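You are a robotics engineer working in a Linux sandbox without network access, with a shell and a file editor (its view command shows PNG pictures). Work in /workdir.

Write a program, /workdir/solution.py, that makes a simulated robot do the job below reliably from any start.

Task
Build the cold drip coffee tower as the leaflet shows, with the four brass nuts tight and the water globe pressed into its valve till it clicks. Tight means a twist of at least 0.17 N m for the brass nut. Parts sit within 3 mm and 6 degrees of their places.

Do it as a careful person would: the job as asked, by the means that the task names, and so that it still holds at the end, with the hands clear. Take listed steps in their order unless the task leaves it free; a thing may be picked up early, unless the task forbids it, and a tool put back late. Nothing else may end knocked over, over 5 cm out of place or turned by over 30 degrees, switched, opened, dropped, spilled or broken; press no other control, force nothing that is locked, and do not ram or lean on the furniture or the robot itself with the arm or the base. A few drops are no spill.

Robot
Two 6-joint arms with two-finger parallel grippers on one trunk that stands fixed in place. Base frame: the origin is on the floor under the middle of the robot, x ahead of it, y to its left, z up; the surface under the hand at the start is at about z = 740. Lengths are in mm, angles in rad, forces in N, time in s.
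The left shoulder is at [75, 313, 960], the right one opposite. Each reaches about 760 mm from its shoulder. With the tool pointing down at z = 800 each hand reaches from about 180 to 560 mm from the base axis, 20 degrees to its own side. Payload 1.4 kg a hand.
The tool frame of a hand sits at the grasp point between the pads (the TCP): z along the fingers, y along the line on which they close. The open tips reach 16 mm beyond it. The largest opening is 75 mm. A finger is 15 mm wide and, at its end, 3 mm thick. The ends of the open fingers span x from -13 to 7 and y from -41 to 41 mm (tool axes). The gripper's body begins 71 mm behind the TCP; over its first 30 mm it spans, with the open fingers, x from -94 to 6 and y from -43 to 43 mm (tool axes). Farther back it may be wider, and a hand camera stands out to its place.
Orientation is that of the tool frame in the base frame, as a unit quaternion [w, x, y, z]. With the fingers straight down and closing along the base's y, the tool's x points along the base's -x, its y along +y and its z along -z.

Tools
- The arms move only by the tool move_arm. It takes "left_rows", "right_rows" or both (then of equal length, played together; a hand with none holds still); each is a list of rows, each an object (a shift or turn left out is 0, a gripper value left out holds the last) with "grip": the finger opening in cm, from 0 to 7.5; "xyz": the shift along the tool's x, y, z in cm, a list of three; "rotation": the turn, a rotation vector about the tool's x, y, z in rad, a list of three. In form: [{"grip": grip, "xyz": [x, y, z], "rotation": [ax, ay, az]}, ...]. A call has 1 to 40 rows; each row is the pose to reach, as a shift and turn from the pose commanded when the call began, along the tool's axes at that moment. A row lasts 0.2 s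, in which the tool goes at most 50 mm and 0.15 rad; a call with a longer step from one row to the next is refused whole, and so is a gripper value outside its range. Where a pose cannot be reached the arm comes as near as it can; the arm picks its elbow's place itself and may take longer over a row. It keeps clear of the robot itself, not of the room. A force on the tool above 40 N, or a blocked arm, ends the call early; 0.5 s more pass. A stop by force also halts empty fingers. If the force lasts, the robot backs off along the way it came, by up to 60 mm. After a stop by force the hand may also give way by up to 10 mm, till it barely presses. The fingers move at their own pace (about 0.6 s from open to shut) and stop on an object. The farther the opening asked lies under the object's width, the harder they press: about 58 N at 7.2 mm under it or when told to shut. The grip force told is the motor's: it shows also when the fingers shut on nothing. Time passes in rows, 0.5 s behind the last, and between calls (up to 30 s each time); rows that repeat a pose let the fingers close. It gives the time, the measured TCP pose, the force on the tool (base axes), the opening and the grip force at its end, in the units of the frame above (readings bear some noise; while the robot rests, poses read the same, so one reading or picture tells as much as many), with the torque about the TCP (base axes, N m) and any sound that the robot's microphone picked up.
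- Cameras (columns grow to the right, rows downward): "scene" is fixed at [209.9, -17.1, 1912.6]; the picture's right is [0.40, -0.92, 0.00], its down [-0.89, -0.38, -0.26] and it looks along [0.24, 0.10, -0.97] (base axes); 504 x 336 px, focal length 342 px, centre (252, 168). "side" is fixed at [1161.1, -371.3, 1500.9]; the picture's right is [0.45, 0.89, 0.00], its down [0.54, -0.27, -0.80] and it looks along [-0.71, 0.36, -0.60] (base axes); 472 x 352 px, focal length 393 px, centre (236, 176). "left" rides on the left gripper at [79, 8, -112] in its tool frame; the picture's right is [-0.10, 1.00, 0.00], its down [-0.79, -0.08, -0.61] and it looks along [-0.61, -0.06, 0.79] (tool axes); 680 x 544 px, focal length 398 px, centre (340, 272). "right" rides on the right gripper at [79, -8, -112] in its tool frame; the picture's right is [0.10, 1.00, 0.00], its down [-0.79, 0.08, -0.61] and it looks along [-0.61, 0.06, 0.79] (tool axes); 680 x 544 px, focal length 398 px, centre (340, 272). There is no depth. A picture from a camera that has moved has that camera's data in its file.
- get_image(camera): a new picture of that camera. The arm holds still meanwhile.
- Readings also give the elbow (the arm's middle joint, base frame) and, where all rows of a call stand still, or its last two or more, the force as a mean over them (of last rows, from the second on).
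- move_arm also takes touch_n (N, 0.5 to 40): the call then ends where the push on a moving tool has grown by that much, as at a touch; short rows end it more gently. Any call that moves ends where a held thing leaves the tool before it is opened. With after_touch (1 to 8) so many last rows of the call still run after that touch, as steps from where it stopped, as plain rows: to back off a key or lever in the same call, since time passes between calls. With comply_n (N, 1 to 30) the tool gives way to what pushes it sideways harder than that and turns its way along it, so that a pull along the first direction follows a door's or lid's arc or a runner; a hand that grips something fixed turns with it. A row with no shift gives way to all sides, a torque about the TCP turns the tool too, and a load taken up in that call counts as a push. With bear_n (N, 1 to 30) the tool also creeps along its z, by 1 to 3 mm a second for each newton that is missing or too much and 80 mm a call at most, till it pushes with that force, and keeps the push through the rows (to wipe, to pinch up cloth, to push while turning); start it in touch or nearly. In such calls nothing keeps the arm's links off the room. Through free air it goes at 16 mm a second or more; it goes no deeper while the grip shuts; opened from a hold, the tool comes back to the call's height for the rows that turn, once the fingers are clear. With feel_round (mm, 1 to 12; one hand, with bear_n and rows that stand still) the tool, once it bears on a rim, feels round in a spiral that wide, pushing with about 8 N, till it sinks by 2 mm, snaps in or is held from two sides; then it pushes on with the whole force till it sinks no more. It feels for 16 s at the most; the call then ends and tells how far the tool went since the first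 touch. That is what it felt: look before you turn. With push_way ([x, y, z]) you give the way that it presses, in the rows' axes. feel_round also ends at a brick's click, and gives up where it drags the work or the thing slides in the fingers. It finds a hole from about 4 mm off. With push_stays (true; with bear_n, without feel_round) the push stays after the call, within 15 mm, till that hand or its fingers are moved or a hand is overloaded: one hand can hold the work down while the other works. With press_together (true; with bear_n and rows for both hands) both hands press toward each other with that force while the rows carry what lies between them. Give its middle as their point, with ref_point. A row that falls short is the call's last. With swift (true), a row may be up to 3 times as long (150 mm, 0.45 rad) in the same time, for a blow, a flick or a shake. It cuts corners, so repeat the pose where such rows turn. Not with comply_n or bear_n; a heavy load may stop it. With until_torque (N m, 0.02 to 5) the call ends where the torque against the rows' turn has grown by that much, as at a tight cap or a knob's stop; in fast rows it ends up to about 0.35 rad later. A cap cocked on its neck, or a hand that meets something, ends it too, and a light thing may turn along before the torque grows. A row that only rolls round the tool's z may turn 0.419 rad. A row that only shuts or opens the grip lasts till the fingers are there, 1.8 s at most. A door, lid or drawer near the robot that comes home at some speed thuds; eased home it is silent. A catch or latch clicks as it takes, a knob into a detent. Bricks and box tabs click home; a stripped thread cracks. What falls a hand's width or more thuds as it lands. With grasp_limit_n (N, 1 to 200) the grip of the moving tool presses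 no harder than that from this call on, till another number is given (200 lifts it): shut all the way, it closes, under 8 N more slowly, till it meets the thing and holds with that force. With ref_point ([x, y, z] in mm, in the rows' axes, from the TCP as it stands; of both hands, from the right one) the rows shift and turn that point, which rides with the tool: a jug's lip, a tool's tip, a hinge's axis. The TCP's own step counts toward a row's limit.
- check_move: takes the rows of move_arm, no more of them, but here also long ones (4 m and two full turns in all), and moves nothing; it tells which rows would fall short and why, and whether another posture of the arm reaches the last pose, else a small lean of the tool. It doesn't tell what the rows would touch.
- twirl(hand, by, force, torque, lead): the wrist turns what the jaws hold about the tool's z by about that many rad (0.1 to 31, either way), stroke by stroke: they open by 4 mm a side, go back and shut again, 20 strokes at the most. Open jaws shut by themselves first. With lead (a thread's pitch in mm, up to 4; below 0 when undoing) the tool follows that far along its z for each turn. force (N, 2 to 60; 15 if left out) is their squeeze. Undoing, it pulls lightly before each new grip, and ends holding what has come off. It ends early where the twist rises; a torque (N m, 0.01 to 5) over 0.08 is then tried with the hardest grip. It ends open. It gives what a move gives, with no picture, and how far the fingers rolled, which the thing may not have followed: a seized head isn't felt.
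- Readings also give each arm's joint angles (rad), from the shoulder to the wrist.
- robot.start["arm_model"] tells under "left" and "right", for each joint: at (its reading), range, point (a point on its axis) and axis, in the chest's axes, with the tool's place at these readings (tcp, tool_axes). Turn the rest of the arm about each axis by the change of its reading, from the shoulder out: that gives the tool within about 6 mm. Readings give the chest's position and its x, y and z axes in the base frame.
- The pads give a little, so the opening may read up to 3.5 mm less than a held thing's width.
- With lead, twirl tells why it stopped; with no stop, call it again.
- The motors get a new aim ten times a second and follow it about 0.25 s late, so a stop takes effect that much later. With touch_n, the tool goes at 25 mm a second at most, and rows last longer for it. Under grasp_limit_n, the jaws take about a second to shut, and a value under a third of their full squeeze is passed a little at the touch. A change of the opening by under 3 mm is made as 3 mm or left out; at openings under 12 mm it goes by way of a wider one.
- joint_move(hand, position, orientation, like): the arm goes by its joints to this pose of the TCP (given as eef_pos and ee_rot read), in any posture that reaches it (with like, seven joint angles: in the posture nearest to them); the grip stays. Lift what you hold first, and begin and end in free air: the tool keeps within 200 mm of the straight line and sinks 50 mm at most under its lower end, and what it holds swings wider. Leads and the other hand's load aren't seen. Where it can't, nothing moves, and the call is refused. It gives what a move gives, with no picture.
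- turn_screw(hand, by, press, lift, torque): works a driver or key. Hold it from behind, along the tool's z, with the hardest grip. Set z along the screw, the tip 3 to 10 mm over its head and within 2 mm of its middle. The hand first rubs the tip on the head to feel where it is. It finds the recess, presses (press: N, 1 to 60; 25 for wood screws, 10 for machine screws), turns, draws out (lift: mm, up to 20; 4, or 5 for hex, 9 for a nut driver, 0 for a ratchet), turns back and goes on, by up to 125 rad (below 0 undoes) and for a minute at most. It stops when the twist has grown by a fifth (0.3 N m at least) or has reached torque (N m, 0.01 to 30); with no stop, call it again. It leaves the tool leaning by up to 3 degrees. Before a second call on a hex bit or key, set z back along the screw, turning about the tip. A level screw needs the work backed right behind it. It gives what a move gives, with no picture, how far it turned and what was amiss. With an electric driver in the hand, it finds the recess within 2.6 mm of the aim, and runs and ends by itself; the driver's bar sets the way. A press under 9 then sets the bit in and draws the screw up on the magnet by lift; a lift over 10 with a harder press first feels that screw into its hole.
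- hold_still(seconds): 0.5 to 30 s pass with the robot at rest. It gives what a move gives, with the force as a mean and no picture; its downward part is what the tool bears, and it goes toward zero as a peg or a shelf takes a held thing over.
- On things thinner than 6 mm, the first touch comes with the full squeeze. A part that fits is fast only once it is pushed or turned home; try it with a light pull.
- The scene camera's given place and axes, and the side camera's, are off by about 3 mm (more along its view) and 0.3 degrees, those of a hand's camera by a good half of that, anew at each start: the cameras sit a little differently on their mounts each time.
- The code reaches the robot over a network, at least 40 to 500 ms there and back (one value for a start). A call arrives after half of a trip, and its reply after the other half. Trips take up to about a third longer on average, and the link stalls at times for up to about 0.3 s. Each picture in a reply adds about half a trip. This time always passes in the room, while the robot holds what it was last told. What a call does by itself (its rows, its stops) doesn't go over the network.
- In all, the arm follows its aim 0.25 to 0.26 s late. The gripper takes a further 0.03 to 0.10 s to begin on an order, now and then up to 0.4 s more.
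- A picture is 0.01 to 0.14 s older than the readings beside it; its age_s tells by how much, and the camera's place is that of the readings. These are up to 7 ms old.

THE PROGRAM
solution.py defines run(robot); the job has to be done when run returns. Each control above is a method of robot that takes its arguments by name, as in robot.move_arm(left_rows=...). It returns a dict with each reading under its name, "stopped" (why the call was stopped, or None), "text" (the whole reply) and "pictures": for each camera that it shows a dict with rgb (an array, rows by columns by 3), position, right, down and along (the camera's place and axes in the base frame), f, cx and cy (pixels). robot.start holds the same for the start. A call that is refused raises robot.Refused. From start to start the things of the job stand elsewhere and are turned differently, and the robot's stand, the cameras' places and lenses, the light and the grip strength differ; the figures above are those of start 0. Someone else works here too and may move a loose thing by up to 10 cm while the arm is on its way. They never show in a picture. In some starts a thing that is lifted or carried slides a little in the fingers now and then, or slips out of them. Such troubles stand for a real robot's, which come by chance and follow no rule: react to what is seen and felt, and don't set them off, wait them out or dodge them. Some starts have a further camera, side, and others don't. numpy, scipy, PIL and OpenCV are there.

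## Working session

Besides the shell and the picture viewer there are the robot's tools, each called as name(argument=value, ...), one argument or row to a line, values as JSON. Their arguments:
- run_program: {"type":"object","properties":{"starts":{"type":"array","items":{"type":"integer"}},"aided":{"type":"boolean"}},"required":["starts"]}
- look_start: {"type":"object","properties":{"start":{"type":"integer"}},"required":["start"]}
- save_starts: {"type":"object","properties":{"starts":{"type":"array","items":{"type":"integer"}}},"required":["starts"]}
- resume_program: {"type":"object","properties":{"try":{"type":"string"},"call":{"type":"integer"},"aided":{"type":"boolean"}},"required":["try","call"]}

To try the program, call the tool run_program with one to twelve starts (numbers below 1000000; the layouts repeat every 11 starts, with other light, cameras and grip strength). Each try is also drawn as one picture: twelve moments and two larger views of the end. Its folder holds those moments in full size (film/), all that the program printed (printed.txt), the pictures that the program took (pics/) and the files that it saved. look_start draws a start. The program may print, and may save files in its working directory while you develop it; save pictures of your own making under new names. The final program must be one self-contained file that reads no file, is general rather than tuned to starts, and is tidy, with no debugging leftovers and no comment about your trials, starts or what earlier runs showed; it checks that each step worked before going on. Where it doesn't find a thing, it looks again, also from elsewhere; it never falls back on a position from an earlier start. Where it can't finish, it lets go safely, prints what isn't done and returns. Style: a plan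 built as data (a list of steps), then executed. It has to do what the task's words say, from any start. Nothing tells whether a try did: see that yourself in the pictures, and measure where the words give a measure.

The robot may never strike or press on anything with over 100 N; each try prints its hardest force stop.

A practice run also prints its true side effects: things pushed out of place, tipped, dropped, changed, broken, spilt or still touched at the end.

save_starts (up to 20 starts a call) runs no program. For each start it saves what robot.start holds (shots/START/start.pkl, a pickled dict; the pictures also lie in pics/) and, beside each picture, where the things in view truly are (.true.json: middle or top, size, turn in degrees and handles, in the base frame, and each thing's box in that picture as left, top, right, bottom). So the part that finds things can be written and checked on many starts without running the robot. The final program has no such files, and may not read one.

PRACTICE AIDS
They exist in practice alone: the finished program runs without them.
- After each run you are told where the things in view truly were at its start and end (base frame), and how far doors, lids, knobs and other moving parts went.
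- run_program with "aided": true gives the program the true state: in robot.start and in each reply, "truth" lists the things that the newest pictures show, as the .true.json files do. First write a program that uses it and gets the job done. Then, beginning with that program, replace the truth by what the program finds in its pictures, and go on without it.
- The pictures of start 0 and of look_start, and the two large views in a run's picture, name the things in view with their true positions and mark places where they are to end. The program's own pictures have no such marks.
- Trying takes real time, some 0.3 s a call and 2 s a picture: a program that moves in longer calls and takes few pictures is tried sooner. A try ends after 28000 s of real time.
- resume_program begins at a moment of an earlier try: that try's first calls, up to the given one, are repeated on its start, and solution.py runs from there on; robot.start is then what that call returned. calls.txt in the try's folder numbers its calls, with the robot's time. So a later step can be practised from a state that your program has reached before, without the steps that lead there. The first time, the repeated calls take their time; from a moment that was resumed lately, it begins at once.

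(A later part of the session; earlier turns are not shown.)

```bash
cd /workdir; wc -l src/*.py; cat src/a_geom.py src/b_shape.py src/c_parts.py
```

```text
   159 src/a_geom.py
   129 src/b_shape.py
   209 src/c_parts.py
   230 src/d_view.py
   165 src/e_world.py
   264 src/f_arm.py
   136 src/g_room.py
   234 src/h_find.py
   399 src/i_hand.py
   132 src/j_base.py
   110 src/k_nuts.py
    68 src/z_plan.py
  2235 total
"""Builds the cold drip coffee tower.

Every part is known by its shape and is tracked by its edges in the pictures. One Kalman filter
holds the places of the parts together with the errors of the arms and cameras, so each look
also calibrates the hand that took it. PLAN, at the end of the file, lists the leaflet's steps.
Lengths are in mm and angles in rad; a pose is a 4 x 4 matrix.
"""
import contextlib
import functools
import itertools
from collections import Counter
from dataclasses import dataclass

import cv2
import numpy as np
from scipy.spatial import ConvexHull
from scipy.spatial.distance import cdist
from scipy.spatial.transform import Rotation

TABLE = 740.0
UP = np.array([0.0, 0.0, 1.0])


class Trouble(Exception):
    """A step did not come out as it should."""


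# ---------------------------------------------------------------------------------- geometry

def rx(a):
    c, s = np.cos(a), np.sin(a)
    return np.array([[1, 0, 0], [0, c, -s], [0, s, c]])


def ry(a):
    c, s = np.cos(a), np.sin(a)
    return np.array([[c, 0, s], [0, 1, 0], [-s, 0, c]])


def rz(a):
    c, s = np.cos(a), np.sin(a)
    return np.array([[c, -s, 0], [s, c, 0], [0, 0, 1]])


def pose(R, p):
    T = np.zeros((4, 4))
    T[:3, :3], T[:3, 3], T[3, 3] = R, p, 1
    return T


def at(x, y, z, yaw=0.0):
    return pose(rz(yaw), (x, y, z))


def inv(T):
    return pose(T[:3, :3].T, -T[:3, :3].T @ T[:3, 3])


def exp(x):
    """The pose of a shift and a rotation vector."""
    return pose(cv2.Rodrigues(np.array(x[3:], float))[0], x[:3])


def log(T):
    return np.r_[T[:3, 3], Rotation.from_matrix(T[:3, :3]).as_rotvec()]


def adjoint(T):
    """Carries a small shift and turn from the frame T into the frame that T is given in."""
    R, p = T[:3, :3], T[:3, 3]
    return np.block([[R, np.cross(p, R.T).T], [np.zeros((3, 3)), R]])


def apply(T, points):
    return np.asarray(points) @ T[:3, :3].T + T[:3, 3]


def shifted(T, by):
    return pose(T[:3, :3], T[:3, 3] + by)


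def unit(v):
    return v / np.maximum(np.linalg.norm(v, axis=-1, keepdims=True), 1e-9)


def wrap(a, period=2 * np.pi):
    return (a + period / 2) % period - period / 2


def yaw_of(T):
    return np.arctan2(T[1, 0] - T[0, 1], T[0, 0] + T[1, 1])


def lean_of(T):
    return np.arccos(np.clip(T[2, 2], -1, 1))


def hand_pose(point, heading, tilt):
    """A hand with level jaws whose fingers lean from straight down towards the heading."""
    return pose(rz(heading) @ ry(np.pi - tilt), point)


# -------------------------------------------------------------------------------- kinematics

SIDE = {"left": -1.0, "right": 1.0}
JOINT_LOW = np.array([-2.583, -1.536, 0.035, -1.536, 0.035, -2.059])
JOINT_HIGH = np.array([3.019, 2.059, 3.054, 1.536, 3.107, 2.059])
UPPER_ARM, FOREARM, WRIST, HAND = 264.0, np.array([-60.0, 0, 245]), 74.0, np.array([44.0, 0, 166.3])


def shoulder(side):
    return np.array([60.0, -300 * SIDE[side], 960.0])


def frames(side, q):
    """The frames of the six links, each at its joint, and of the tool."""
    s, out = SIDE[side], []
    R, p = np.eye(3), shoulder(side)
    for step, turn in (((0, 0, 0), rz(s * q[0])), ((20, 0, 0), ry(q[1])), ((0, 0, UPPER_ARM), ry(q[2])),
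                       (FOREARM, ry(q[3])), ((0, 0, WRIST), rx(s * (q[4] - np.pi / 2))),
                       ((0, 0, 0), rz(s * q[5])), (HAND, np.eye(3))):
        p, R = p + R @ step, R @ turn
        out.append(pose(R, p))
    return out


def forward(side, q):
    return frames(side, q)[-1]


def axes(side, F):
    """The directions of the joints' axes, given the links' frames."""
    s = SIDE[side]
    return np.array([s * F[0][:3, 2], F[1][:3, 1], F[2][:3, 1], F[3][:3, 1], s * F[4][:3, 0], s * F[5][:3, 2]])


def screws(side, q):
    """How the tool moves with each joint, as columns of shift (at the origin) and turn."""
    F = frames(side, q)
    return np.c_[np.cross([T[:3, 3] for T in F[:6]], axes(side, F)), axes(side, F)].T


def inverse(side, T):
    """The joints for a tool pose, and the room (rad) that they leave to their limits and to full stretch."""
    s, fore = SIDE[side], np.linalg.norm(FOREARM)
    wrist = T[:3, 3] - T[:3, :3] @ HAND - shoulder(side)
    swing = np.arctan2(wrist[1], wrist[0])
    M = rz(-swing) @ T[:3, :3]
    pitch = wrap(np.arctan2(M[0, 2], M[2, 2]) - 2.1) + 2.1
    out, up = np.hypot(wrist[0], wrist[1]) - 20 - WRIST * np.sin(pitch), wrist[2] - WRIST * np.cos(pitch)
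    cosine = (out ** 2 + up ** 2 - UPPER_ARM ** 2 - fore ** 2) / (2 * UPPER_ARM * fore)
    bend = np.arccos(np.clip(cosine, -1, 1))
    q2 = np.arctan2(out, up) - np.arctan2(fore * np.sin(bend), UPPER_ARM + fore * np.cos(bend))
    q3 = bend + np.arctan2(-FOREARM[0], FOREARM[2])
    q = np.array([s * swing, q2, q3, pitch - q2 - q3, np.pi / 2 - s * np.arcsin(np.clip(M[1, 2], -1, 1)),
                  s * np.arctan2(M[1, 0], M[1, 1])])
    return q, min(np.min(q - JOINT_LOW), np.min(JOINT_HIGH - q), 1.2 * (0.99 - cosine))


# ------------------------------------------------------------------------------------ shapes

def circle(r, z, n=36):
    a = np.arange(n) * 2 * np.pi / n
    return np.c_[r * np.cos(a), r * np.sin(a), np.full(n, float(z))]


def rectangle(a, b, z, r=0.0):
    """The corners of an a by b rectangle at height z, rounded with radius r."""
    return np.array([[sx * (a / 2 - r) + r * np.cos(t + k * np.pi / 2), sy * (b / 2 - r) + r * np.sin(t + k * np.pi / 2), z]
                     for k, (sx, sy) in enumerate(((1, 1), (-1, 1), (-1, -1), (1, -1)))
                     for t in (np.linspace(0, np.pi / 2, 5) if r else [0])])


def fence(a, b, z=0.0):
    """Points all along the sides of an a by b rectangle."""
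    corners = rectangle(a, b, z)
    return np.vstack([np.linspace(p, q, 5)[1:] for p, q in zip(corners, np.roll(corners, 1, 0))])


def square(a, z):
    return rectangle(a, a, z)


def lathe(*profile, n=36):
    """The corners of a turned part whose profile is given as radius, height, radius, height ..."""
    return np.vstack([circle(r, z, n) for r, z in zip(profile[::2], profile[1::2])])


def box(x, y, z):
    """All points that have these coordinates."""
    return np.stack(np.meshgrid(x, y, z, indexing="ij"), -1).reshape(-1, 3).astype(float)


class Solid:
    """A convex lump: its faces as planes, a ball around it, and points spread over its skin."""

    def __init__(self, corners, opaque=True):
        self.hull, self.opaque = ConvexHull(corners), opaque
        planes = self.hull.equations
        self.planes = planes[np.unique(np.round(planes, 3), axis=0, return_index=True)[1]]
        self.middle = (corners.min(0) + corners.max(0)) / 2
        self.radius = np.linalg.norm(corners - self.middle, axis=1).max()

    def skin(self, spacing):
        points = [self.hull.points[self.hull.vertices]]
        for corners in self.hull.points[self.hull.simplices]:
            n = int(np.linalg.norm(corners - np.roll(corners, 1, 0), axis=1).max() / spacing * 2) + 1
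            points.append(np.array([(i, j, n - i - j) for i in range(n + 1) for j in range(n + 1 - i)]) @ corners / n)
        points = np.vstack(points)
        return points[np.unique(np.round(points / spacing), axis=0, return_index=True)[1]]

    def distance(self, points):
        """A lower bound of each point's distance; negative inside."""
        return (points @ self.planes[:, :3].T + self.planes[:, 3]).max(-1)

    def hides(self, eye, points):
        towards = (points - eye) @ self.planes[:, :3].T
        t = -(self.planes[:, :3] @ eye + self.planes[:, 3] + 0.5) / np.where(np.abs(towards) < 1e-9, 1e-9, towards)
        return np.where(towards < 0, t, 0).max(1) < np.where(towards >= 0, t, 1).min(1)


class Shape:
    """Convex solids, and samples along the edges that a camera can find.

    A sample is a point, its edge's direction, the normals of the two faces that meet there, and
    whether the edge is a crease, which shows also where it is not part of the outline. Warmth is
    the least logarithm of red over blue that the shape shows beside its edges.
    """

    def __init__(self, warmth=-9.0, step=3.0, spacing=9.0):
        self.step, self.spacing, self.edges, self.solids, self._skin = step, spacing, np.zeros((0, 13)), [], None
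        self.warmth, self.paints, self.period = warmth, [], 0.0

    def edge(self, a, b, first=UP, second=UP, crease=True):
        n = max(1, round(np.linalg.norm(b - a) / self.step))
        samples = [np.r_[a + (b - a) * (i + 0.5) / n, unit(b - a), first, second, crease] for i in range(n)]
        self.edges = np.vstack([self.edges] + samples)
        return self

    def rim(self, loop, facing=UP):
        """A closed edge that is seen from one side; from all sides if it faces nowhere."""
        for a, b in zip(loop, np.roll(loop, -1, 0)):
            self.edge(a, b, facing, facing)
        return self

    def lump(self, *loops, opaque=True):
        """A solid whose edges are not looked for."""
        self.solids.append(Solid(np.vstack(loops), opaque))
        return self

    def outline(self, *loops, creases=True, where=lambda a, b: True):
        hull = ConvexHull(np.vstack(loops))
        normals = hull.equations[:, :3]
        for i, corners in enumerate(hull.simplices):
            for k, j in enumerate(hull.neighbors[i]):
                a, b = hull.points[np.delete(corners, k)]
                if j > i and normals[i] @ normals[j] < 0.99999 and where(a, b):
                    self.edge(a, b, normals[i], normals[j], creases and normals[i] @ normals[j] < 0.8)
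        return self

    def solid(self, *loops, opaque=True, **options):
        return self.lump(*loops, opaque=opaque).outline(*loops, **options)

    def paint(self, colour, *points):
        """Level points at which a colour shows from above while the shape rests on the table."""
        self.paints.append((colour, np.vstack(points)))
        return self

    def repeats(self, period):
        """The turn after which the shape looks the same; it is 0 for a round one."""
        self.period = period
        return self

    def skin(self):
        if self._skin is None:
            self._skin = np.vstack([solid.skin(self.spacing) for solid in self.solids])
        return self._skin

    def lying(self, lean):
        """The pose in which the shape lies on the ground over the origin, tipped by an angle."""
        points = self.skin() @ ry(lean).T
        return pose(ry(lean), (-(points[:, 0].min() + points[:, 0].max()) / 2, 0, -points[:, 2].min()))


def upright_edges(a, b):
    return abs(a[2] - b[2]) > 0.1


# ------------------------------------------------------------------------------------- parts
# A part's origin is the middle of the face on which it rests.

CORNERS = [np.array([x, y, 0.0]) for x in (70, -70) for y in (45, -45)]
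SLOTS = (75, 25, -25, -75)
WOODEN, BRAZEN = 0.17, 0.45

# Mean and spread of the logarithms of brightness, red over green and blue over green, against the table's.
COLOURS = {"table": ((-0.08, 0.0, 0.0), (0.22, 0.04, 0.04)), "stone": ((-0.4, 0.08, 0.18), (0.25, 0.05, 0.05)),
           "brown": ((-0.5, 0.39, -0.1), (0.35, 0.06, 0.07)), "wood": ((-0.05, 0.25, -0.17), (0.22, 0.05, 0.08)),
           "brass": ((-0.3, 0.33, -0.8), (0.5, 0.13, 0.27)), "amber": ((-0.45, 0.22, -0.27), (0.22, 0.07, 0.13)),
           "white": ((0.45, 0.11, 0.11), (0.15, 0.05, 0.05)), "glass": ((0.07, 0.02, 0.11), (0.15, 0.04, 0.035)),
           "black": ((-1.2, 0.15, 0.1), (0.3, 0.09, 0.1))}


def base_shape():
    shape = Shape().solid(rectangle(174, 124, 0, 5.75), rectangle(174, 124, 24, 5.75))
    shape.outline(lathe(45.15, 24, 45.15, 30.25)).rim(circle(40.05, 24))
    for corner in CORNERS:
        shape.rim(square(11.1, 23.5) + corner)
    return shape.paint("stone", fence(160, 110, 24), circle(25, 24, 6)).paint("table", fence(200, 150)).repeats(np.pi)


def shelf_shape():
    shape = Shape().solid(rectangle(170, 120, 0, 6), rectangle(170, 120, 12, 6)).rim(circle(22.1, 12))
    for corner in CORNERS:
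        shape.rim(square(14.75, 12) + corner)
    shape.paint("brown", fence(160, 110, 12), circle(32, 12, 8)).paint("table", circle(10, 0, 6))
    return shape.paint("table", fence(186, 136)).repeats(np.pi)


def dark_pillar_shape():
    shape = Shape(WOODEN).solid(square(20, 0), square(20, 120))
    shape.solid(square(11, 120), square(11, 143), square(6.5, 146))
    shape.solid(square(11, 0), square(11, -11), square(6.5, -14))
    return shape.paint("brown", fence(96, 8, 18)).paint("table", fence(184, 46, 4)).repeats(np.pi / 2)


def pale_pillar_shape():
    shape = Shape(WOODEN).solid(square(20, 0), square(20, 110))
    shape.solid(square(11, 110), square(11, 118)).solid(lathe(3, 118, 3, 132, n=12))
    return shape.paint("wood", fence(84, 8, 18)).paint("table", fence(156, 46, 4)).repeats(np.pi / 2)


def pillar_rack_shape():
    shape = Shape(WOODEN).solid(rectangle(190, 90, 0, 6), rectangle(190, 90, 19, 6))
    shape.paint("wood", fence(180, 80, 19)).paint("table", fence(224, 124)).paint("wood", box(SLOTS, (25,), (115,)))
    return shape.paint("brown", box(SLOTS, (-25,), (100,))).paint("brown", box(SLOTS, (-25,), (140,))).repeats(2 * np.pi)


def glass_rack_shape():
    shape = Shape(WOODEN).solid(rectangle(244, 72, 0, 6), rectangle(244, 72, 40, 6))
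    shape.paint("wood", box((-114, -45, -25, 25), (-29, 29), (40,))).paint("brass", circle(19, 46, 8))
    return shape.paint("glass", circle(35, 78, 12) + (82, 0, 0)).paint("table", fence(280, 110)).repeats(2 * np.pi)


def vessel(body, neck, top, creases, opaque):
    """A turned glass body with a straight neck of that radius up to its top."""
    shape = Shape().solid(lathe(*body), creases=creases, opaque=opaque)
    return shape.solid(lathe(neck, body[-1], neck, top), creases=False, opaque=False, where=upright_edges).rim(circle(neck, top), 0 * UP)


def carafe_shape():
    shape = vessel((37.8, 0, 39, 1.2, 39, 44.2, 23, 67), 23, 90.3, creases=False, opaque=True)
    return shape.paint("amber", circle(31, 40, 12), circle(12, 40, 4)).paint("table", circle(54, 35, 12))


def globe_shape():
    shape = vessel((13.2, 0, 39, 19.5, 39, 51, 26, 68.5), 26, 84.5, creases=True, opaque=False)
    return shape.lump(lathe(12, 0, 12, -22), opaque=False)


def cup_shape():
    shape = Shape().solid(lathe(27.25, 0, 27.25, 62.3), creases=False, opaque=False, where=upright_edges)
    shape.rim(circle(27.25, 62.3), 0 * UP).solid(lathe(27.5, 44.3, 27.5, 56.3))
    return shape.lump(lathe(19, 0, 19, -10, 4, -30), opaque=False)


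def filter_shape():
    shape = Shape().solid(lathe(24, 0, 24, 4)).solid(lathe(2.5, 4, 2.5, 62, n=12)).solid(lathe(7.1, 62, 7.1, 74, 5.1, 76, n=16))
    return shape.paint("white", circle(16, 4, 12)).paint("table", circle(32, 0, 12))


def valve_shape():
    shape = Shape().solid(lathe(25, 0, 25, 4)).solid(lathe(17, 4, 17, 22))
    shape.solid(lathe(19.5, 0, 19.5, -9.5, 2.75, -28), creases=False, where=upright_edges)
    return shape.solid(apply(pose(rx(np.pi / 2), (0, 0, 13.7)), lathe(4.7, 24.3, 4.7, 29.2, n=16))).repeats(2 * np.pi)


def lid_shape():
    shape = Shape().solid(lathe(28.2, 8, 28.2, 12.5)).solid(lathe(8, 12.5, 8, 30.2, 6, 32.2, n=20)).solid(lathe(20.5, 0, 20.5, 8))
    return shape.paint("brown", circle(21, 12, 12)).paint("brass", circle(3, 26, 4)).paint("table", circle(38, 6, 12))


def nut_shape():
    shape = Shape(BRAZEN, step=2.0).solid(lathe(11.9, 0, 11.9, 10.4)).lump(lathe(9.2, 10.4, 7.3, 14, 3, 16.5))
    shape.rim(circle(9.5, 10.4, 24)).rim(circle(3.7, 0, 20), -UP)
    return shape.paint("brass", circle(7, 9, 8)).paint("table", circle(22, 4, 12))


TIPS, PADS = np.array([2.0, 0, 12]), np.array([-2.0, 0, 3])
BETWEEN, KNOB = (TIPS + PADS) / 2, box((-2, 2), (-25.5, -28), (12, 15.5))
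# Tilts of the hand against a part's axis, in degrees; the last two sets are for parts that have fallen over.
LOW, STEEP = (16, 23, 30, 37, 44, 51), (23, 30, 37, 44, 51, 58, 65, 72, 80, 88)
ACROSS, OVER = (100, 125, -55, -80), (147, -133)
SIDEWAYS = np.pi / 2


@dataclass
class Hold:
    """A way to hold a part."""
    point: tuple
    tip: np.ndarray                 # the tool's point that goes to the part's
    width: float                    # between the fingers
    tilts: tuple
    heading: float = 0.0
    play: float = 9.0               # beside each open finger
    cost: float = 0.0               # what speaks against it
    slack: float = 5.0              # how much less than the width the opening may read

    @property
    def opening(self):
        return self.width + 2 * self.play


@dataclass
class Kind:
    """What is known of a kind of part."""
    shape: Shape
    weight: float = 0.0
    holds: tuple = ()
    entry: float = 0.0              # the height over its seat at which the part meets what takes it
    push: float = 2.0               # the force that seats it
    lead: float = 0.0               # how far to aim short, since a soft arm creeps outward at a touch
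    rests: tuple = (0,)             # the leans in which it can lie on the table
    lays: tuple = (0, 0.17)         # the leans at which it may be let go there, the best first
    least: float = 0.45             # the share of its edges that a picture must show
    landmark: bool = False
    snaps: bool = False


def pillar_kind(shape, weight, z, lead):
    holds = [Hold((0, 0, z + up), tip, 20, STEEP + ACROSS, play=6.5, cost=cost)
             for up, tip, cost in ((0, PADS, 0), (12, PADS, 0.4), (0, TIPS, 1))]
    return Kind(shape, weight, holds, 14, 4, lead, (SIDEWAYS,), (SIDEWAYS, 1.74), landmark=True)


KINDS = {
    "base": Kind(base_shape(), landmark=True),
    "pillar rack": Kind(pillar_rack_shape(), landmark=True),
    "glass rack": Kind(glass_rack_shape(), least=0.4, landmark=True),
    "carafe": Kind(carafe_shape(), 1.2,
                   (Hold((0, 0, 74), TIPS, 46, LOW), Hold((0, 0, 79), BETWEEN, 46, (58, 65, 72, 100, 118, -62, -80), cost=1.5)),
                   entry=6.3, rests=(0, SIDEWAYS), lays=(0, 0.3, SIDEWAYS), least=0.4),
    "dark pillar": pillar_kind(dark_pillar_shape(), 0.35, 91, 1.3),
    "pale pillar": pillar_kind(pale_pillar_shape(), 0.3, 80, 0.6),
    "shelf": Kind(shelf_shape(), 1.6, [Hold((0, y, 7), TIPS, 40, LOW) for y in (40, -40)], 26, 3, least=0.5, landmark=True),
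    "cup": Kind(cup_shape(), 0.7,
                (Hold((0, 0, 32), PADS, 55, STEEP + ACROSS + OVER), Hold((0, 0, 50), PADS, 55, STEEP, cost=0.5)),
                entry=30, rests=(0, SIDEWAYS, np.pi), lays=(SIDEWAYS, 1.9)),
    "filter": Kind(filter_shape(), 0.3,
                   (Hold((0, 0, 68), BETWEEN, 14, LOW), Hold((0, 0, 68), TIPS, 14, LOW, cost=0.4),
                    Hold((0, 0, 68), TIPS, 14, STEEP[5:] + ACROSS, cost=1.5)),
                   entry=58, push=1, rests=(0, 1.81), lays=(0, 0.4, 1.81)),
    "nut": Kind(nut_shape(), 0.4, (Hold((0, 0, 7.7), TIPS, 24, (*LOW, 58, -43, 100, -80, *OVER), play=7),),
                entry=3.4, rests=(0, SIDEWAYS, 2.67, np.pi), lays=(0, 0.17, SIDEWAYS, 1.74)),
    "valve": Kind(valve_shape(), 1.5,
                  [Hold((0, -6, 13), TIPS, 46, (*STEEP, -10, -30, 100, -55), heading, 4.5) for heading in (0, np.pi)] +
                  [Hold((0, 0, 14), TIPS, 34, (*STEEP, -10, -30, 100), s * a, cost=2) for s in (1, -1) for a in (1, SIDEWAYS, 2.15)],
                  entry=28, rests=(0, 0.83, 1.99), lays=(0.83, 1.2)),
    "globe": Kind(globe_shape(), 1.5,
                  (Hold((0, 0, 77), PADS, 52, (*STEEP[3:], 100, -80)), Hold((0, 0, -14), BETWEEN, 24, (135, 147, 165, -133), cost=2)),
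                  entry=18, rests=(0, SIDEWAYS, 1.94, np.pi), lays=(SIDEWAYS, 1.94), least=0.38, snaps=True),
    "lid": Kind(lid_shape(), 0.4,
                (Hold((0, 0, 22), TIPS, 16, (40, 44, 48, 52, 56)),
                 Hold((0, 0, 10.2), BETWEEN, 56, (100, 110, 147, 170, -100, -110, -133), cost=3)),
                entry=8, rests=(0, 2.43), lays=(0, 1.0, 1.2, 2.43), least=0.4),
}


def finger_shape(s):
    """A finger of the shut hand in the tool frame; s is the sign of its side."""
    def cut(z, back, thick):
        return box((back, 4), (0, s * thick), (z,))
    shape = Shape().lump(cut(16.5, -4, 2.5), cut(-8, -19, 9))
    return shape.lump(cut(-8, -19, 9), cut(-44, -51, 23), cut(-58, -68, 27)).lump(cut(-56, -72, 27), cut(-68, -92, 27))


def palm_shape(side):
    shape = Shape(spacing=14.0).lump(box((-94, 6), (-43, 43), (-62, -84))).lump(box((-92, -70), (-15, 15), (-84, -112)))
    shape.lump(apply(mount(side), box((-13, 13), (-13, 13), (-25, -1))), opaque=False)
    return shape.lump(lathe(29, -84, 29, -190, n=12) + (-44, 0, 0)).lump(box((70, -20), (-10, 10), (-116, -126)), opaque=False)


def wrist_shape():
    return Shape(spacing=24.0).lump(box((-105, 35), (-36, 36), (40, 106))).lump(box((-36, 36), (-45, 45), (-36, 40)))


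def link_shape(start, end):
    return Shape(spacing=30.0).lump(box((-38, 38), (-42, 42), (-36, 36)) + start, box((-34, 34), (-40, 40), (0,)) + end)


def mount(side):
    """Where a hand's camera sits in the tool frame."""
    s = SIDE[side]
    R = np.array([[0.098 * s, 0.995, 0], [-0.787, 0.077 * s, -0.612], [-0.609, 0.06 * s, 0.791]]).T
    return pose(Rotation.from_matrix(R).as_matrix(), (79, -7.6 * s, -112))
```

```bash
cd /workdir; cat src/d_view.py src/e_world.py
```

```text
# ---------------------------------------------------------------------------------- pictures

class View:
    """One picture. Poses called X give a shape in the frame of the camera that took it."""

    def __init__(self, picture, earlier=None):
        self.rgb, self.f = picture["rgb"], picture["f"]
        axes_given = np.array([picture["right"], picture["down"], picture["along"]]).T
        self.place = pose(Rotation.from_matrix(axes_given).as_matrix(), picture["position"])
        self.centre = np.array([picture["cx"], picture["cy"]]) - 0.5
        self.size = np.array(self.rgb.shape[1::-1])
        self.image = cv2.GaussianBlur(16 * np.sqrt(self.rgb.astype(np.float32) + 8), (0, 0), 0.7)
        gx, gy = cv2.Sobel(self.image, -1, 1, 0) / 8, cv2.Sobel(self.image, -1, 0, 1) / 8
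        xx, yy, xy = (gx * gx).sum(2), (gy * gy).sum(2), (gx * gy).sum(2)
        self.grain = np.dstack([xx - yy, 2 * xy]) / (xx + yy + 9)[..., None]
        self._blurred, self._tints = {}, {}
        self.cast = earlier.cast if earlier else self.table_tone() @ (0, 1, -1)

    def tone(self):
        """The logarithms of brightness, red over green and blue over green."""
        tone = np.log(self.rgb.astype(np.float32) + 4)
        return np.dstack([tone.mean(2), tone[..., 0] - tone[..., 1], tone[..., 2] - tone[..., 1]])

    def table_tone(self):
        table = apply(inv(self.place), box(np.arange(330, 800, 10), np.arange(-550, 550, 10), (TABLE,)))
        table = self.project(table[(table[:, 2] > 20) & self.inside(self.project(table))])
        table = self.colours(table, self.tone) if len(table) else np.zeros((1, 3))
        return np.median(table[table[:, 1] <= np.percentile(table[:, 1], 40)], 0)

    def tint(self, warmth):
        """For each pixel, a weight that is 1 where something of at least this warmth of colour is right beside it, else 0.5."""
        if warmth not in self._tints:
            warmest = cv2.dilate(2 * np.log(self.image[..., 0] / self.image[..., 2]), np.ones((5, 5), np.uint8))
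            self._tints[warmth] = np.clip((warmest - float(self.cast) - warmth) / 0.15 + 0.5, 0.5, 1)
        return self._tints[warmth]

    def project(self, points):
        return points[..., :2] / np.maximum(points[..., 2:], 1) * self.f + self.centre

    def inside(self, pixels, border=3):
        return ((pixels > border) & (pixels < self.size - 1 - border)).all(-1)

    def visible(self, shape, X, screens=()):
        """The shape's edge samples that are in sight. Screens are solids with their poses."""
        eye = inv(X)[:3, 3]
        edges = shape.edges
        first, second = (np.sum(unit(eye - edges[:, :3]) * edges[:, k:k + 3], 1) for k in (6, 9))
        faced = np.maximum(first, second) >= 0.12 * np.linalg.norm(edges[:, 6:9], axis=1)
        edges = edges[(first * second < 0) | (edges[:, 12] > 0) & faced]
        points = apply(X, edges[:, :3])
        keep = (points[:, 2] > 20) & self.inside(self.project(points))
        return edges[keep][~hidden(points[keep], [(solid, X) for solid in shape.solids if solid.opaque] + list(screens))]

    def trace(self, edges, X):
        """The pixels of edge samples and the directions across them."""
        points = apply(X, edges[:, :3])
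        pixels = self.project(points)
        along = self.project(points + 0.1 * edges[:, 3:6] @ X[:3, :3].T) - pixels
        return pixels, unit(along[:, ::-1] * (1, -1))

    def slopes(self, points, directions, X):
        """How far the shape's points move along these picture directions with a shift and turn of X."""
        P = apply(X, points)
        G = (np.c_[directions, -np.sum(directions * P[:, :2], 1) / P[:, 2]] * self.f / P[:, 2:]) @ X[:3, :3]
        return np.c_[G, np.cross(points, G)]

    def scan(self, edges, X, reach, blur, warmth):
        """How well the edges suit the picture at every shift within reach."""
        if (reach, blur, warmth) not in self._blurred:
            grain = cv2.GaussianBlur(self.grain * self.tint(warmth)[..., None], (0, 0), blur) * blur ** 0.5
            self._blurred[reach, blur, warmth] = [np.pad(grain[..., k], reach) for k in (0, 1)]
        straight, slant = self._blurred[reach, blur, warmth]
        total = np.zeros((2 * reach + 1, 2 * reach + 1), np.float32)
        pixels, across = self.trace(edges, X)
        for (u, v), (a, b), weight in zip(np.round(pixels).astype(int), across.tolist(), votes(edges).tolist()):
            window = np.s_[v:v + 2 * reach + 1, u:u + 2 * reach + 1]
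            total += straight[window] * (weight * (a * a - b * b)) + slant[window] * (weight * 2 * a * b)
        return total

    def colours(self, pixels, image=None):
        pixels = np.atleast_2d(pixels).astype(np.float32)
        grid = pixels if pixels.ndim == 3 else pixels[None]
        out = cv2.remap(self.image if image is None else image, grid[..., 0], grid[..., 1], cv2.INTER_LINEAR,
                        borderMode=cv2.BORDER_REPLICATE)
        return out if pixels.ndim == 3 else out[0]

    def match(self, pixels, across, reach, warmth):
        """For each sample, the way to the likeliest edge across it, and that edge's strength (0 to 1)."""
        steps = np.arange(-reach - 1, reach + 1.1, 0.5)
        line = pixels[:, None] + across[:, None] * steps[:, None]
        along = (across[:, ::-1] * (1, -1))[:, None]
        profile = sum(self.colours(line + k * along) for k in (-1.2, 0, 1.2)) / 3
        slope = np.linalg.norm(profile[:, 2:] - profile[:, :-2], axis=2)
        before, here, after, steps = slope[:, :-2], slope[:, 1:-1], slope[:, 2:], steps[2:-2]
        tint = self.colours(line[:, 2:-2], self.tint(warmth))
        merit = np.where((here >= before) & (here > after), tint * here / (here + 6), 0) * np.exp(-0.8 * (steps / reach) ** 2)
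        best = np.arange(len(pixels)), merit.argmax(1)
        before, here, after = before[best], here[best], after[best]
        way = steps[best[1]] + 0.25 * (before - after) / np.minimum(before - 2 * here + after, -1e-6)
        found = merit[best] > 0
        return np.where(found, way, 0), np.where(found, tint[best] * here ** 2 / (here ** 2 + 9), 0)

    def refine(self, shape, X, expected, spread, screens, reaches):
        """Fits X to the edges, held back by the covariance of the expected pose."""
        prior = np.linalg.inv(spread)
        for reach in reaches:
            edges = self.visible(shape, X, screens)
            if len(edges) < MIN_SAMPLES:
                return None
            pixels, across = self.trace(edges, X)
            way, strength = self.match(pixels, across, reach, shape.warmth)
            found = pixels + across * way[:, None]
            for _ in range(4):
                miss = np.sum((found - self.project(apply(X, edges[:, :3]))) * across, 1)
                J = self.slopes(edges[:, :3], across, X)
                weight = strength / (1 + (miss / (0.35 * reach)) ** 2) ** 2
                info, pull = J.T @ (J * weight[:, None]), J.T @ (weight * miss)
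                step = np.linalg.solve(info + prior, pull - prior @ log(inv(expected) @ X))
                X = X @ exp(step)
        offset = log(inv(expected) @ X)
        return Fit(X, votes(edges) @ (strength * np.exp(-miss ** 2)), edges[:, :3], info,
                   pull + info @ (offset - step), prior @ offset, offset @ prior @ offset)

    def search(self, shape, expected, spread, screens):
        """The best fit of a shape around its expected pose, as far out as the covariance allows."""
        edges = self.visible(shape, expected, screens)
        seen = edges if len(edges) >= MIN_SAMPLES else shape.edges
        middle, root = seen[:, :3].mean(0), np.linalg.cholesky(spread)
        if apply(expected, middle)[2] < 20:
            return None
        G = self.slopes(np.array([middle, middle]), np.eye(2), expected)
        across = self.trace(seen, expected)[1]
        warp = np.sqrt(np.mean(np.sum(((self.slopes(seen[:, :3], across, expected) - across @ G) @ root) ** 2, 1)))
        shift = G @ spread @ G.T + 0.25 * np.eye(2)
        drift = np.sqrt(np.linalg.eigvalsh(shift)[1])
        reach, blur = int(np.clip(3.5 * drift + 2, 5, 30)), 1.0 if warp < 1.5 else 2.0
        grid = np.stack(np.meshgrid(*[np.arange(-reach, reach + 1)] * 2), -1)
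        gain = spread @ G.T @ np.linalg.inv(shift)
        rng, starts = np.random.default_rng(0), []
        for k in range(int(np.clip(2 * warp ** 2 + (drift / 5) ** 2, 1, 160))):
            x = root @ rng.normal(size=6) * min(k, 1)
            X = expected @ exp(x)
            sample = self.visible(shape, X, screens)
            if len(sample) < max(MIN_SAMPLES, 0.4 * len(edges)):
                continue
            shifts = grid + G @ x
            merit = self.scan(sample[::len(sample) // 200 + 1], X, reach, blur, shape.warmth)
            merit = merit - 0.004 * np.sum(shifts @ np.linalg.inv(shift) * shifts, -1)
            way = grid[np.unravel_index(merit.argmax(), merit.shape)]
            slope = self.slopes(np.array([middle, middle]), np.eye(2), X)
            starts.append((merit.max(), X @ exp(gain @ np.linalg.solve(slope @ gain, way))))
        starts = [X for _, X in sorted(starts, key=lambda start: -start[0])[:4]]
        fits = [self.refine(shape, X, expected, spread, screens, (6, 4, 3, 2, 2) if warp > 1 else (3, 2, 2))
                for X in starts]
        return max(filter(None, fits), key=lambda fit: fit.score - 0.004 * fit.surprise, default=None)

    def likeness(self, colour, camera, points):
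        """How much the picture looks like a colour at these points in the room."""
        mean, sigma = COLOURS[colour]
        likeness = 1 / (1 + (np.sum(((self.tone - self.table_tone() - mean) / sigma) ** 2, 2) / 7) ** 2)
        points = apply(inv(camera), points)
        pixels = self.project(points)
        return self.colours(pixels, likeness.astype(np.float32)) * (self.inside(pixels) & (points[..., 2] > 20))

    def colour_map(self, colour, camera, xs, ys, z):
        return self.likeness(colour, camera, box(xs, ys, [z]).reshape(len(xs), len(ys), 3))

    def table_edge(self, camera):
        """The x of the table's near edge."""
        xs = np.arange(150, 550, 2.0)
        green = self.colour_map("table", camera, xs, np.arange(-200, 200, 5.0), TABLE).mean(1)
        return xs[np.argmin(np.cumsum(green - 0.35))]

    def sweep(self, shape, camera, middle, reach, level=TABLE, cell=2.5):
        """Places on a level, within reach of the middle, at which a shape's colours show: merits and poses."""
        paints = [(colour, points) for colour, points in shape.paints if colour != "table" or level == TABLE]
        rim = int(max(np.linalg.norm(points[:, :2], axis=1).max() for _, points in paints) / cell) + 2
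        xs, ys = (m + cell * np.arange(-int(r / cell) - rim, int(r / cell) + rim + 1) for m, r in zip(middle, reach))
        layers = [self.colour_map(colour, camera, xs, ys, level + points[0, 2]) for colour, points in paints]
        n, m = len(xs) - 2 * rim, len(ys) - 2 * rim
        best, turns = np.zeros((n, m)), np.zeros((n, m))
        for yaw in np.arange(72 if shape.period else 1) * np.pi / 36:
            merit = 1.0
            for layer, (_, points) in zip(layers, paints):
                cells = np.round((points @ rz(yaw).T)[:, :2] / cell).astype(int) + rim
                merit = merit * sum(layer[i:i + n, j:j + m] for i, j in cells) / len(cells)
            turns[merit > best] = yaw
            best = np.maximum(best, merit)
        best = best ** (1 / len(layers))
        peaks = np.argwhere((best == cv2.dilate(best, np.ones((11, 11)))) & (best > (0.6 if level == TABLE else 0.72)))
        return [(best[i, j], at(xs[i + rim], ys[j + rim], level, turns[i, j])) for i, j in peaks]


MIN_SAMPLES = 14


def hidden(points, screens):
    """Which of these points in a camera's frame lie behind screens."""
    rays, behind = unit(points), np.zeros(len(points), bool)
    for solid, X in screens:
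        middle = apply(X, solid.middle)
        near = ~behind & (middle @ middle - (rays @ middle) ** 2 < solid.radius ** 2)
        if near.any():
            back = inv(X)
            behind[near] = solid.hides(back[:3, 3], apply(back, points[near]))
    return behind


def votes(edges):
    """The samples' shares in a score. Edges of each direction count alike, so long ones can't outvote a part's ends."""
    group = np.abs(edges[:, 3:6]).argmax(1)
    weights = 1 / (np.bincount(group)[group] + 12)
    return weights / weights.sum()


@dataclass
class Fit:
    """A shape found in a picture.

    Score is the share of its edges that matched, and points are their samples. Info and pull are what
    they tell, in information form. Tug and surprise measure the way from the expected pose by its spread.
    """
    X: np.ndarray
    score: float
    points: np.ndarray
    info: np.ndarray
    pull: np.ndarray
    tug: np.ndarray
    surprise: float
# -------------------------------------------------------------------- what is where: the filter

class Belief:
    """An error-state Kalman filter over everything whose pose is uncertain."""

    def __init__(self):
        self.P, self.members = np.zeros((0, 0)), []

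    def enrol(self, member, sigma):
        n = len(self.P)
        self.P = np.pad(self.P, (0, len(sigma)))
        self.members.append(member)
        span = slice(n, n + len(sigma))
        self.loosen(span, np.diag(sigma))
        return span

    def forget(self, span):
        self.P[span, :] = self.P[:, span] = 0

    def loosen(self, span, root):
        self.P[span, span] += root @ root.T

    def update(self, H, info, pull, floor):
        """Takes in a measurement of H x given in information form; floor is its least covariance."""
        spread = H @ self.P @ H.T + floor
        gain = self.P @ H.T @ np.linalg.inv(np.eye(len(H)) + info @ spread)
        change = gain @ pull
        self.P = self.P - gain @ info @ H @ self.P
        self.P = (self.P + self.P.T) / 2
        for member in self.members:
            member.correct(change[member.span])


class Body:
    """A rigid thing, posed in the frame of what carries it (None: the room)."""

    def __init__(self, belief, name, shape, carrier, T, sigma):
        self.belief, self.name, self.shape, self.carrier, self.T = belief, name, shape, carrier, T
        self.span = belief.enrol(self, sigma)

    def pose(self):
        return self.carrier.pose() @ self.T if self.carrier else self.T

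    def jacobian(self):
        H = self.carrier.jacobian() if self.carrier else np.zeros((6, len(self.belief.P)))
        H[:, self.span] += adjoint(self.pose())
        return H

    def correct(self, change):
        self.T = self.T @ exp(change)

    def put(self, carrier, T, sigma, frame=None):
        """Hands the body to a carrier, with a fresh spread."""
        self.carrier, self.T = carrier, T
        self.belief.forget(self.span)
        self.loosen(sigma, frame)

    def loosen(self, sigma, frame=None):
        """Adds doubt along the room's axes, or along those of a frame that is given in the body's own."""
        frame = pose(self.pose()[:3, :3].T, 0) if frame is None else frame
        self.belief.loosen(self.span, adjoint(frame) * sigma)

    def turn_about(self, W):
        """Takes another pose in the room that looks the same."""
        change, P = inv(self.pose()) @ W, self.belief.P
        self.T, A = self.T @ change, adjoint(inv(change))
        P[self.span, :] = A @ P[self.span, :]
        P[:, self.span] = P[:, self.span] @ A.T


class Part(Body):
    """A thing on the table. It keeps the grips that were tried on it, where it was taken from and where it is bound."""

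    def __init__(self, belief, name, carrier, T, sigma):
        super().__init__(belief, name, KINDS[name].shape, carrier, T, sigma)
        self.kind, self.fitted, self.doubted, self.tried = KINDS[name], False, False, []
        self.home = self.bound = carrier, T

    def points(self):
        return apply(self.pose(), self.shape.skin())

    def middle(self):
        points = self.points()
        return (points.min(0) + points.max(0)) / 2

    def root(self):
        """The lowest part of the stack that this one is in."""
        return self.carrier.root() if isinstance(self.carrier, Part) else self

    def missed(self):
        """Puts the part's place in doubt, and returns the trouble to raise."""
        self.doubted = self.root().doubted = True
        return Trouble(f"the {self.name} is not where it should be")


class ArmModel:
    """Where an arm truly is for its readings: joint offsets, play, sag, and the seat of its shoulder."""

    OFFSET = np.array([0.015, 0.015, 0.02, 0.06, 0.04, 0.025])
    PLAY = np.array([0.0015, 0.0015, 0.002, 0.003, 0.003, 0.004])
    SAG = np.array([0.0, 0.006, 0.008, 0.012, 0.012, 0.0])
    SEAT = np.array([14.0, 10.0, 8.0, 0.006, 0.006, 0.001])

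    def __init__(self, belief, side):
        self.belief, self.side, self.errors = belief, side, np.zeros(24)
        self.span = belief.enrol(self, np.r_[self.OFFSET, self.PLAY, self.SAG, self.SEAT])
        self.q = None

    def correct(self, change):
        self.errors += change

    def moved_to(self, q):
        """New readings; what was learnt about the play fades with the way that the joints have gone."""
        if self.q is not None:
            keep = np.exp(-np.abs(q - self.q) / 0.25 - np.linalg.norm(q - self.q) / 0.8)
            play, P = slice(self.span.start + 6, self.span.start + 12), self.belief.P
            self.errors[6:12] *= keep
            P[play, :] *= keep[:, None]
            P[:, play] *= keep
            self.belief.loosen(play, np.diag(self.PLAY * np.sqrt(1 - keep ** 2)))
        self.q = q

    def levers(self, q):
        """The lever of the hand's weight about each joint, in units of 300 mm."""
        F = frames(self.side, q)
        hand, (x, y, _) = apply(F[6], -0.5 * HAND), axes(self.side, F).T
        dx, dy, _ = np.array([hand - T[:3, 3] for T in F[:6]]).T
        return (y * dx - x * dy) / 300

    def joint_errors(self, q):
        return self.errors[:6] + self.errors[6:12] + self.errors[12:18] * self.levers(q)

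    def seat(self):
        T = pose(np.eye(3), shoulder(self.side))
        return T @ exp(self.errors[18:]) @ inv(T)

    def frames(self, q=None):
        q = self.q if q is None else q
        seat = self.seat()
        return [seat @ T for T in frames(self.side, q + self.joint_errors(q))]

    def pose(self, q=None):
        return self.frames(q)[-1]

    def jacobian(self):
        S = adjoint(self.seat()) @ screws(self.side, self.q + self.joint_errors(self.q))
        H = np.zeros((6, len(self.belief.P)))
        H[:, self.span] = np.c_[S, S, S * self.levers(self.q), adjoint(self.seat() @ pose(np.eye(3), shoulder(self.side)))]
        return H

    def solve(self, T):
        """The readings at which the tool is truly at T, and the room that is left there."""
        q, room = inverse(self.side, inv(self.seat()) @ T)
        reading = q - self.joint_errors(q)
        return reading, min(room, inverse(self.side, forward(self.side, reading))[1])

# dbg{

def report(*what):
    pass


def note(*what):
    pass
# }dbg
```

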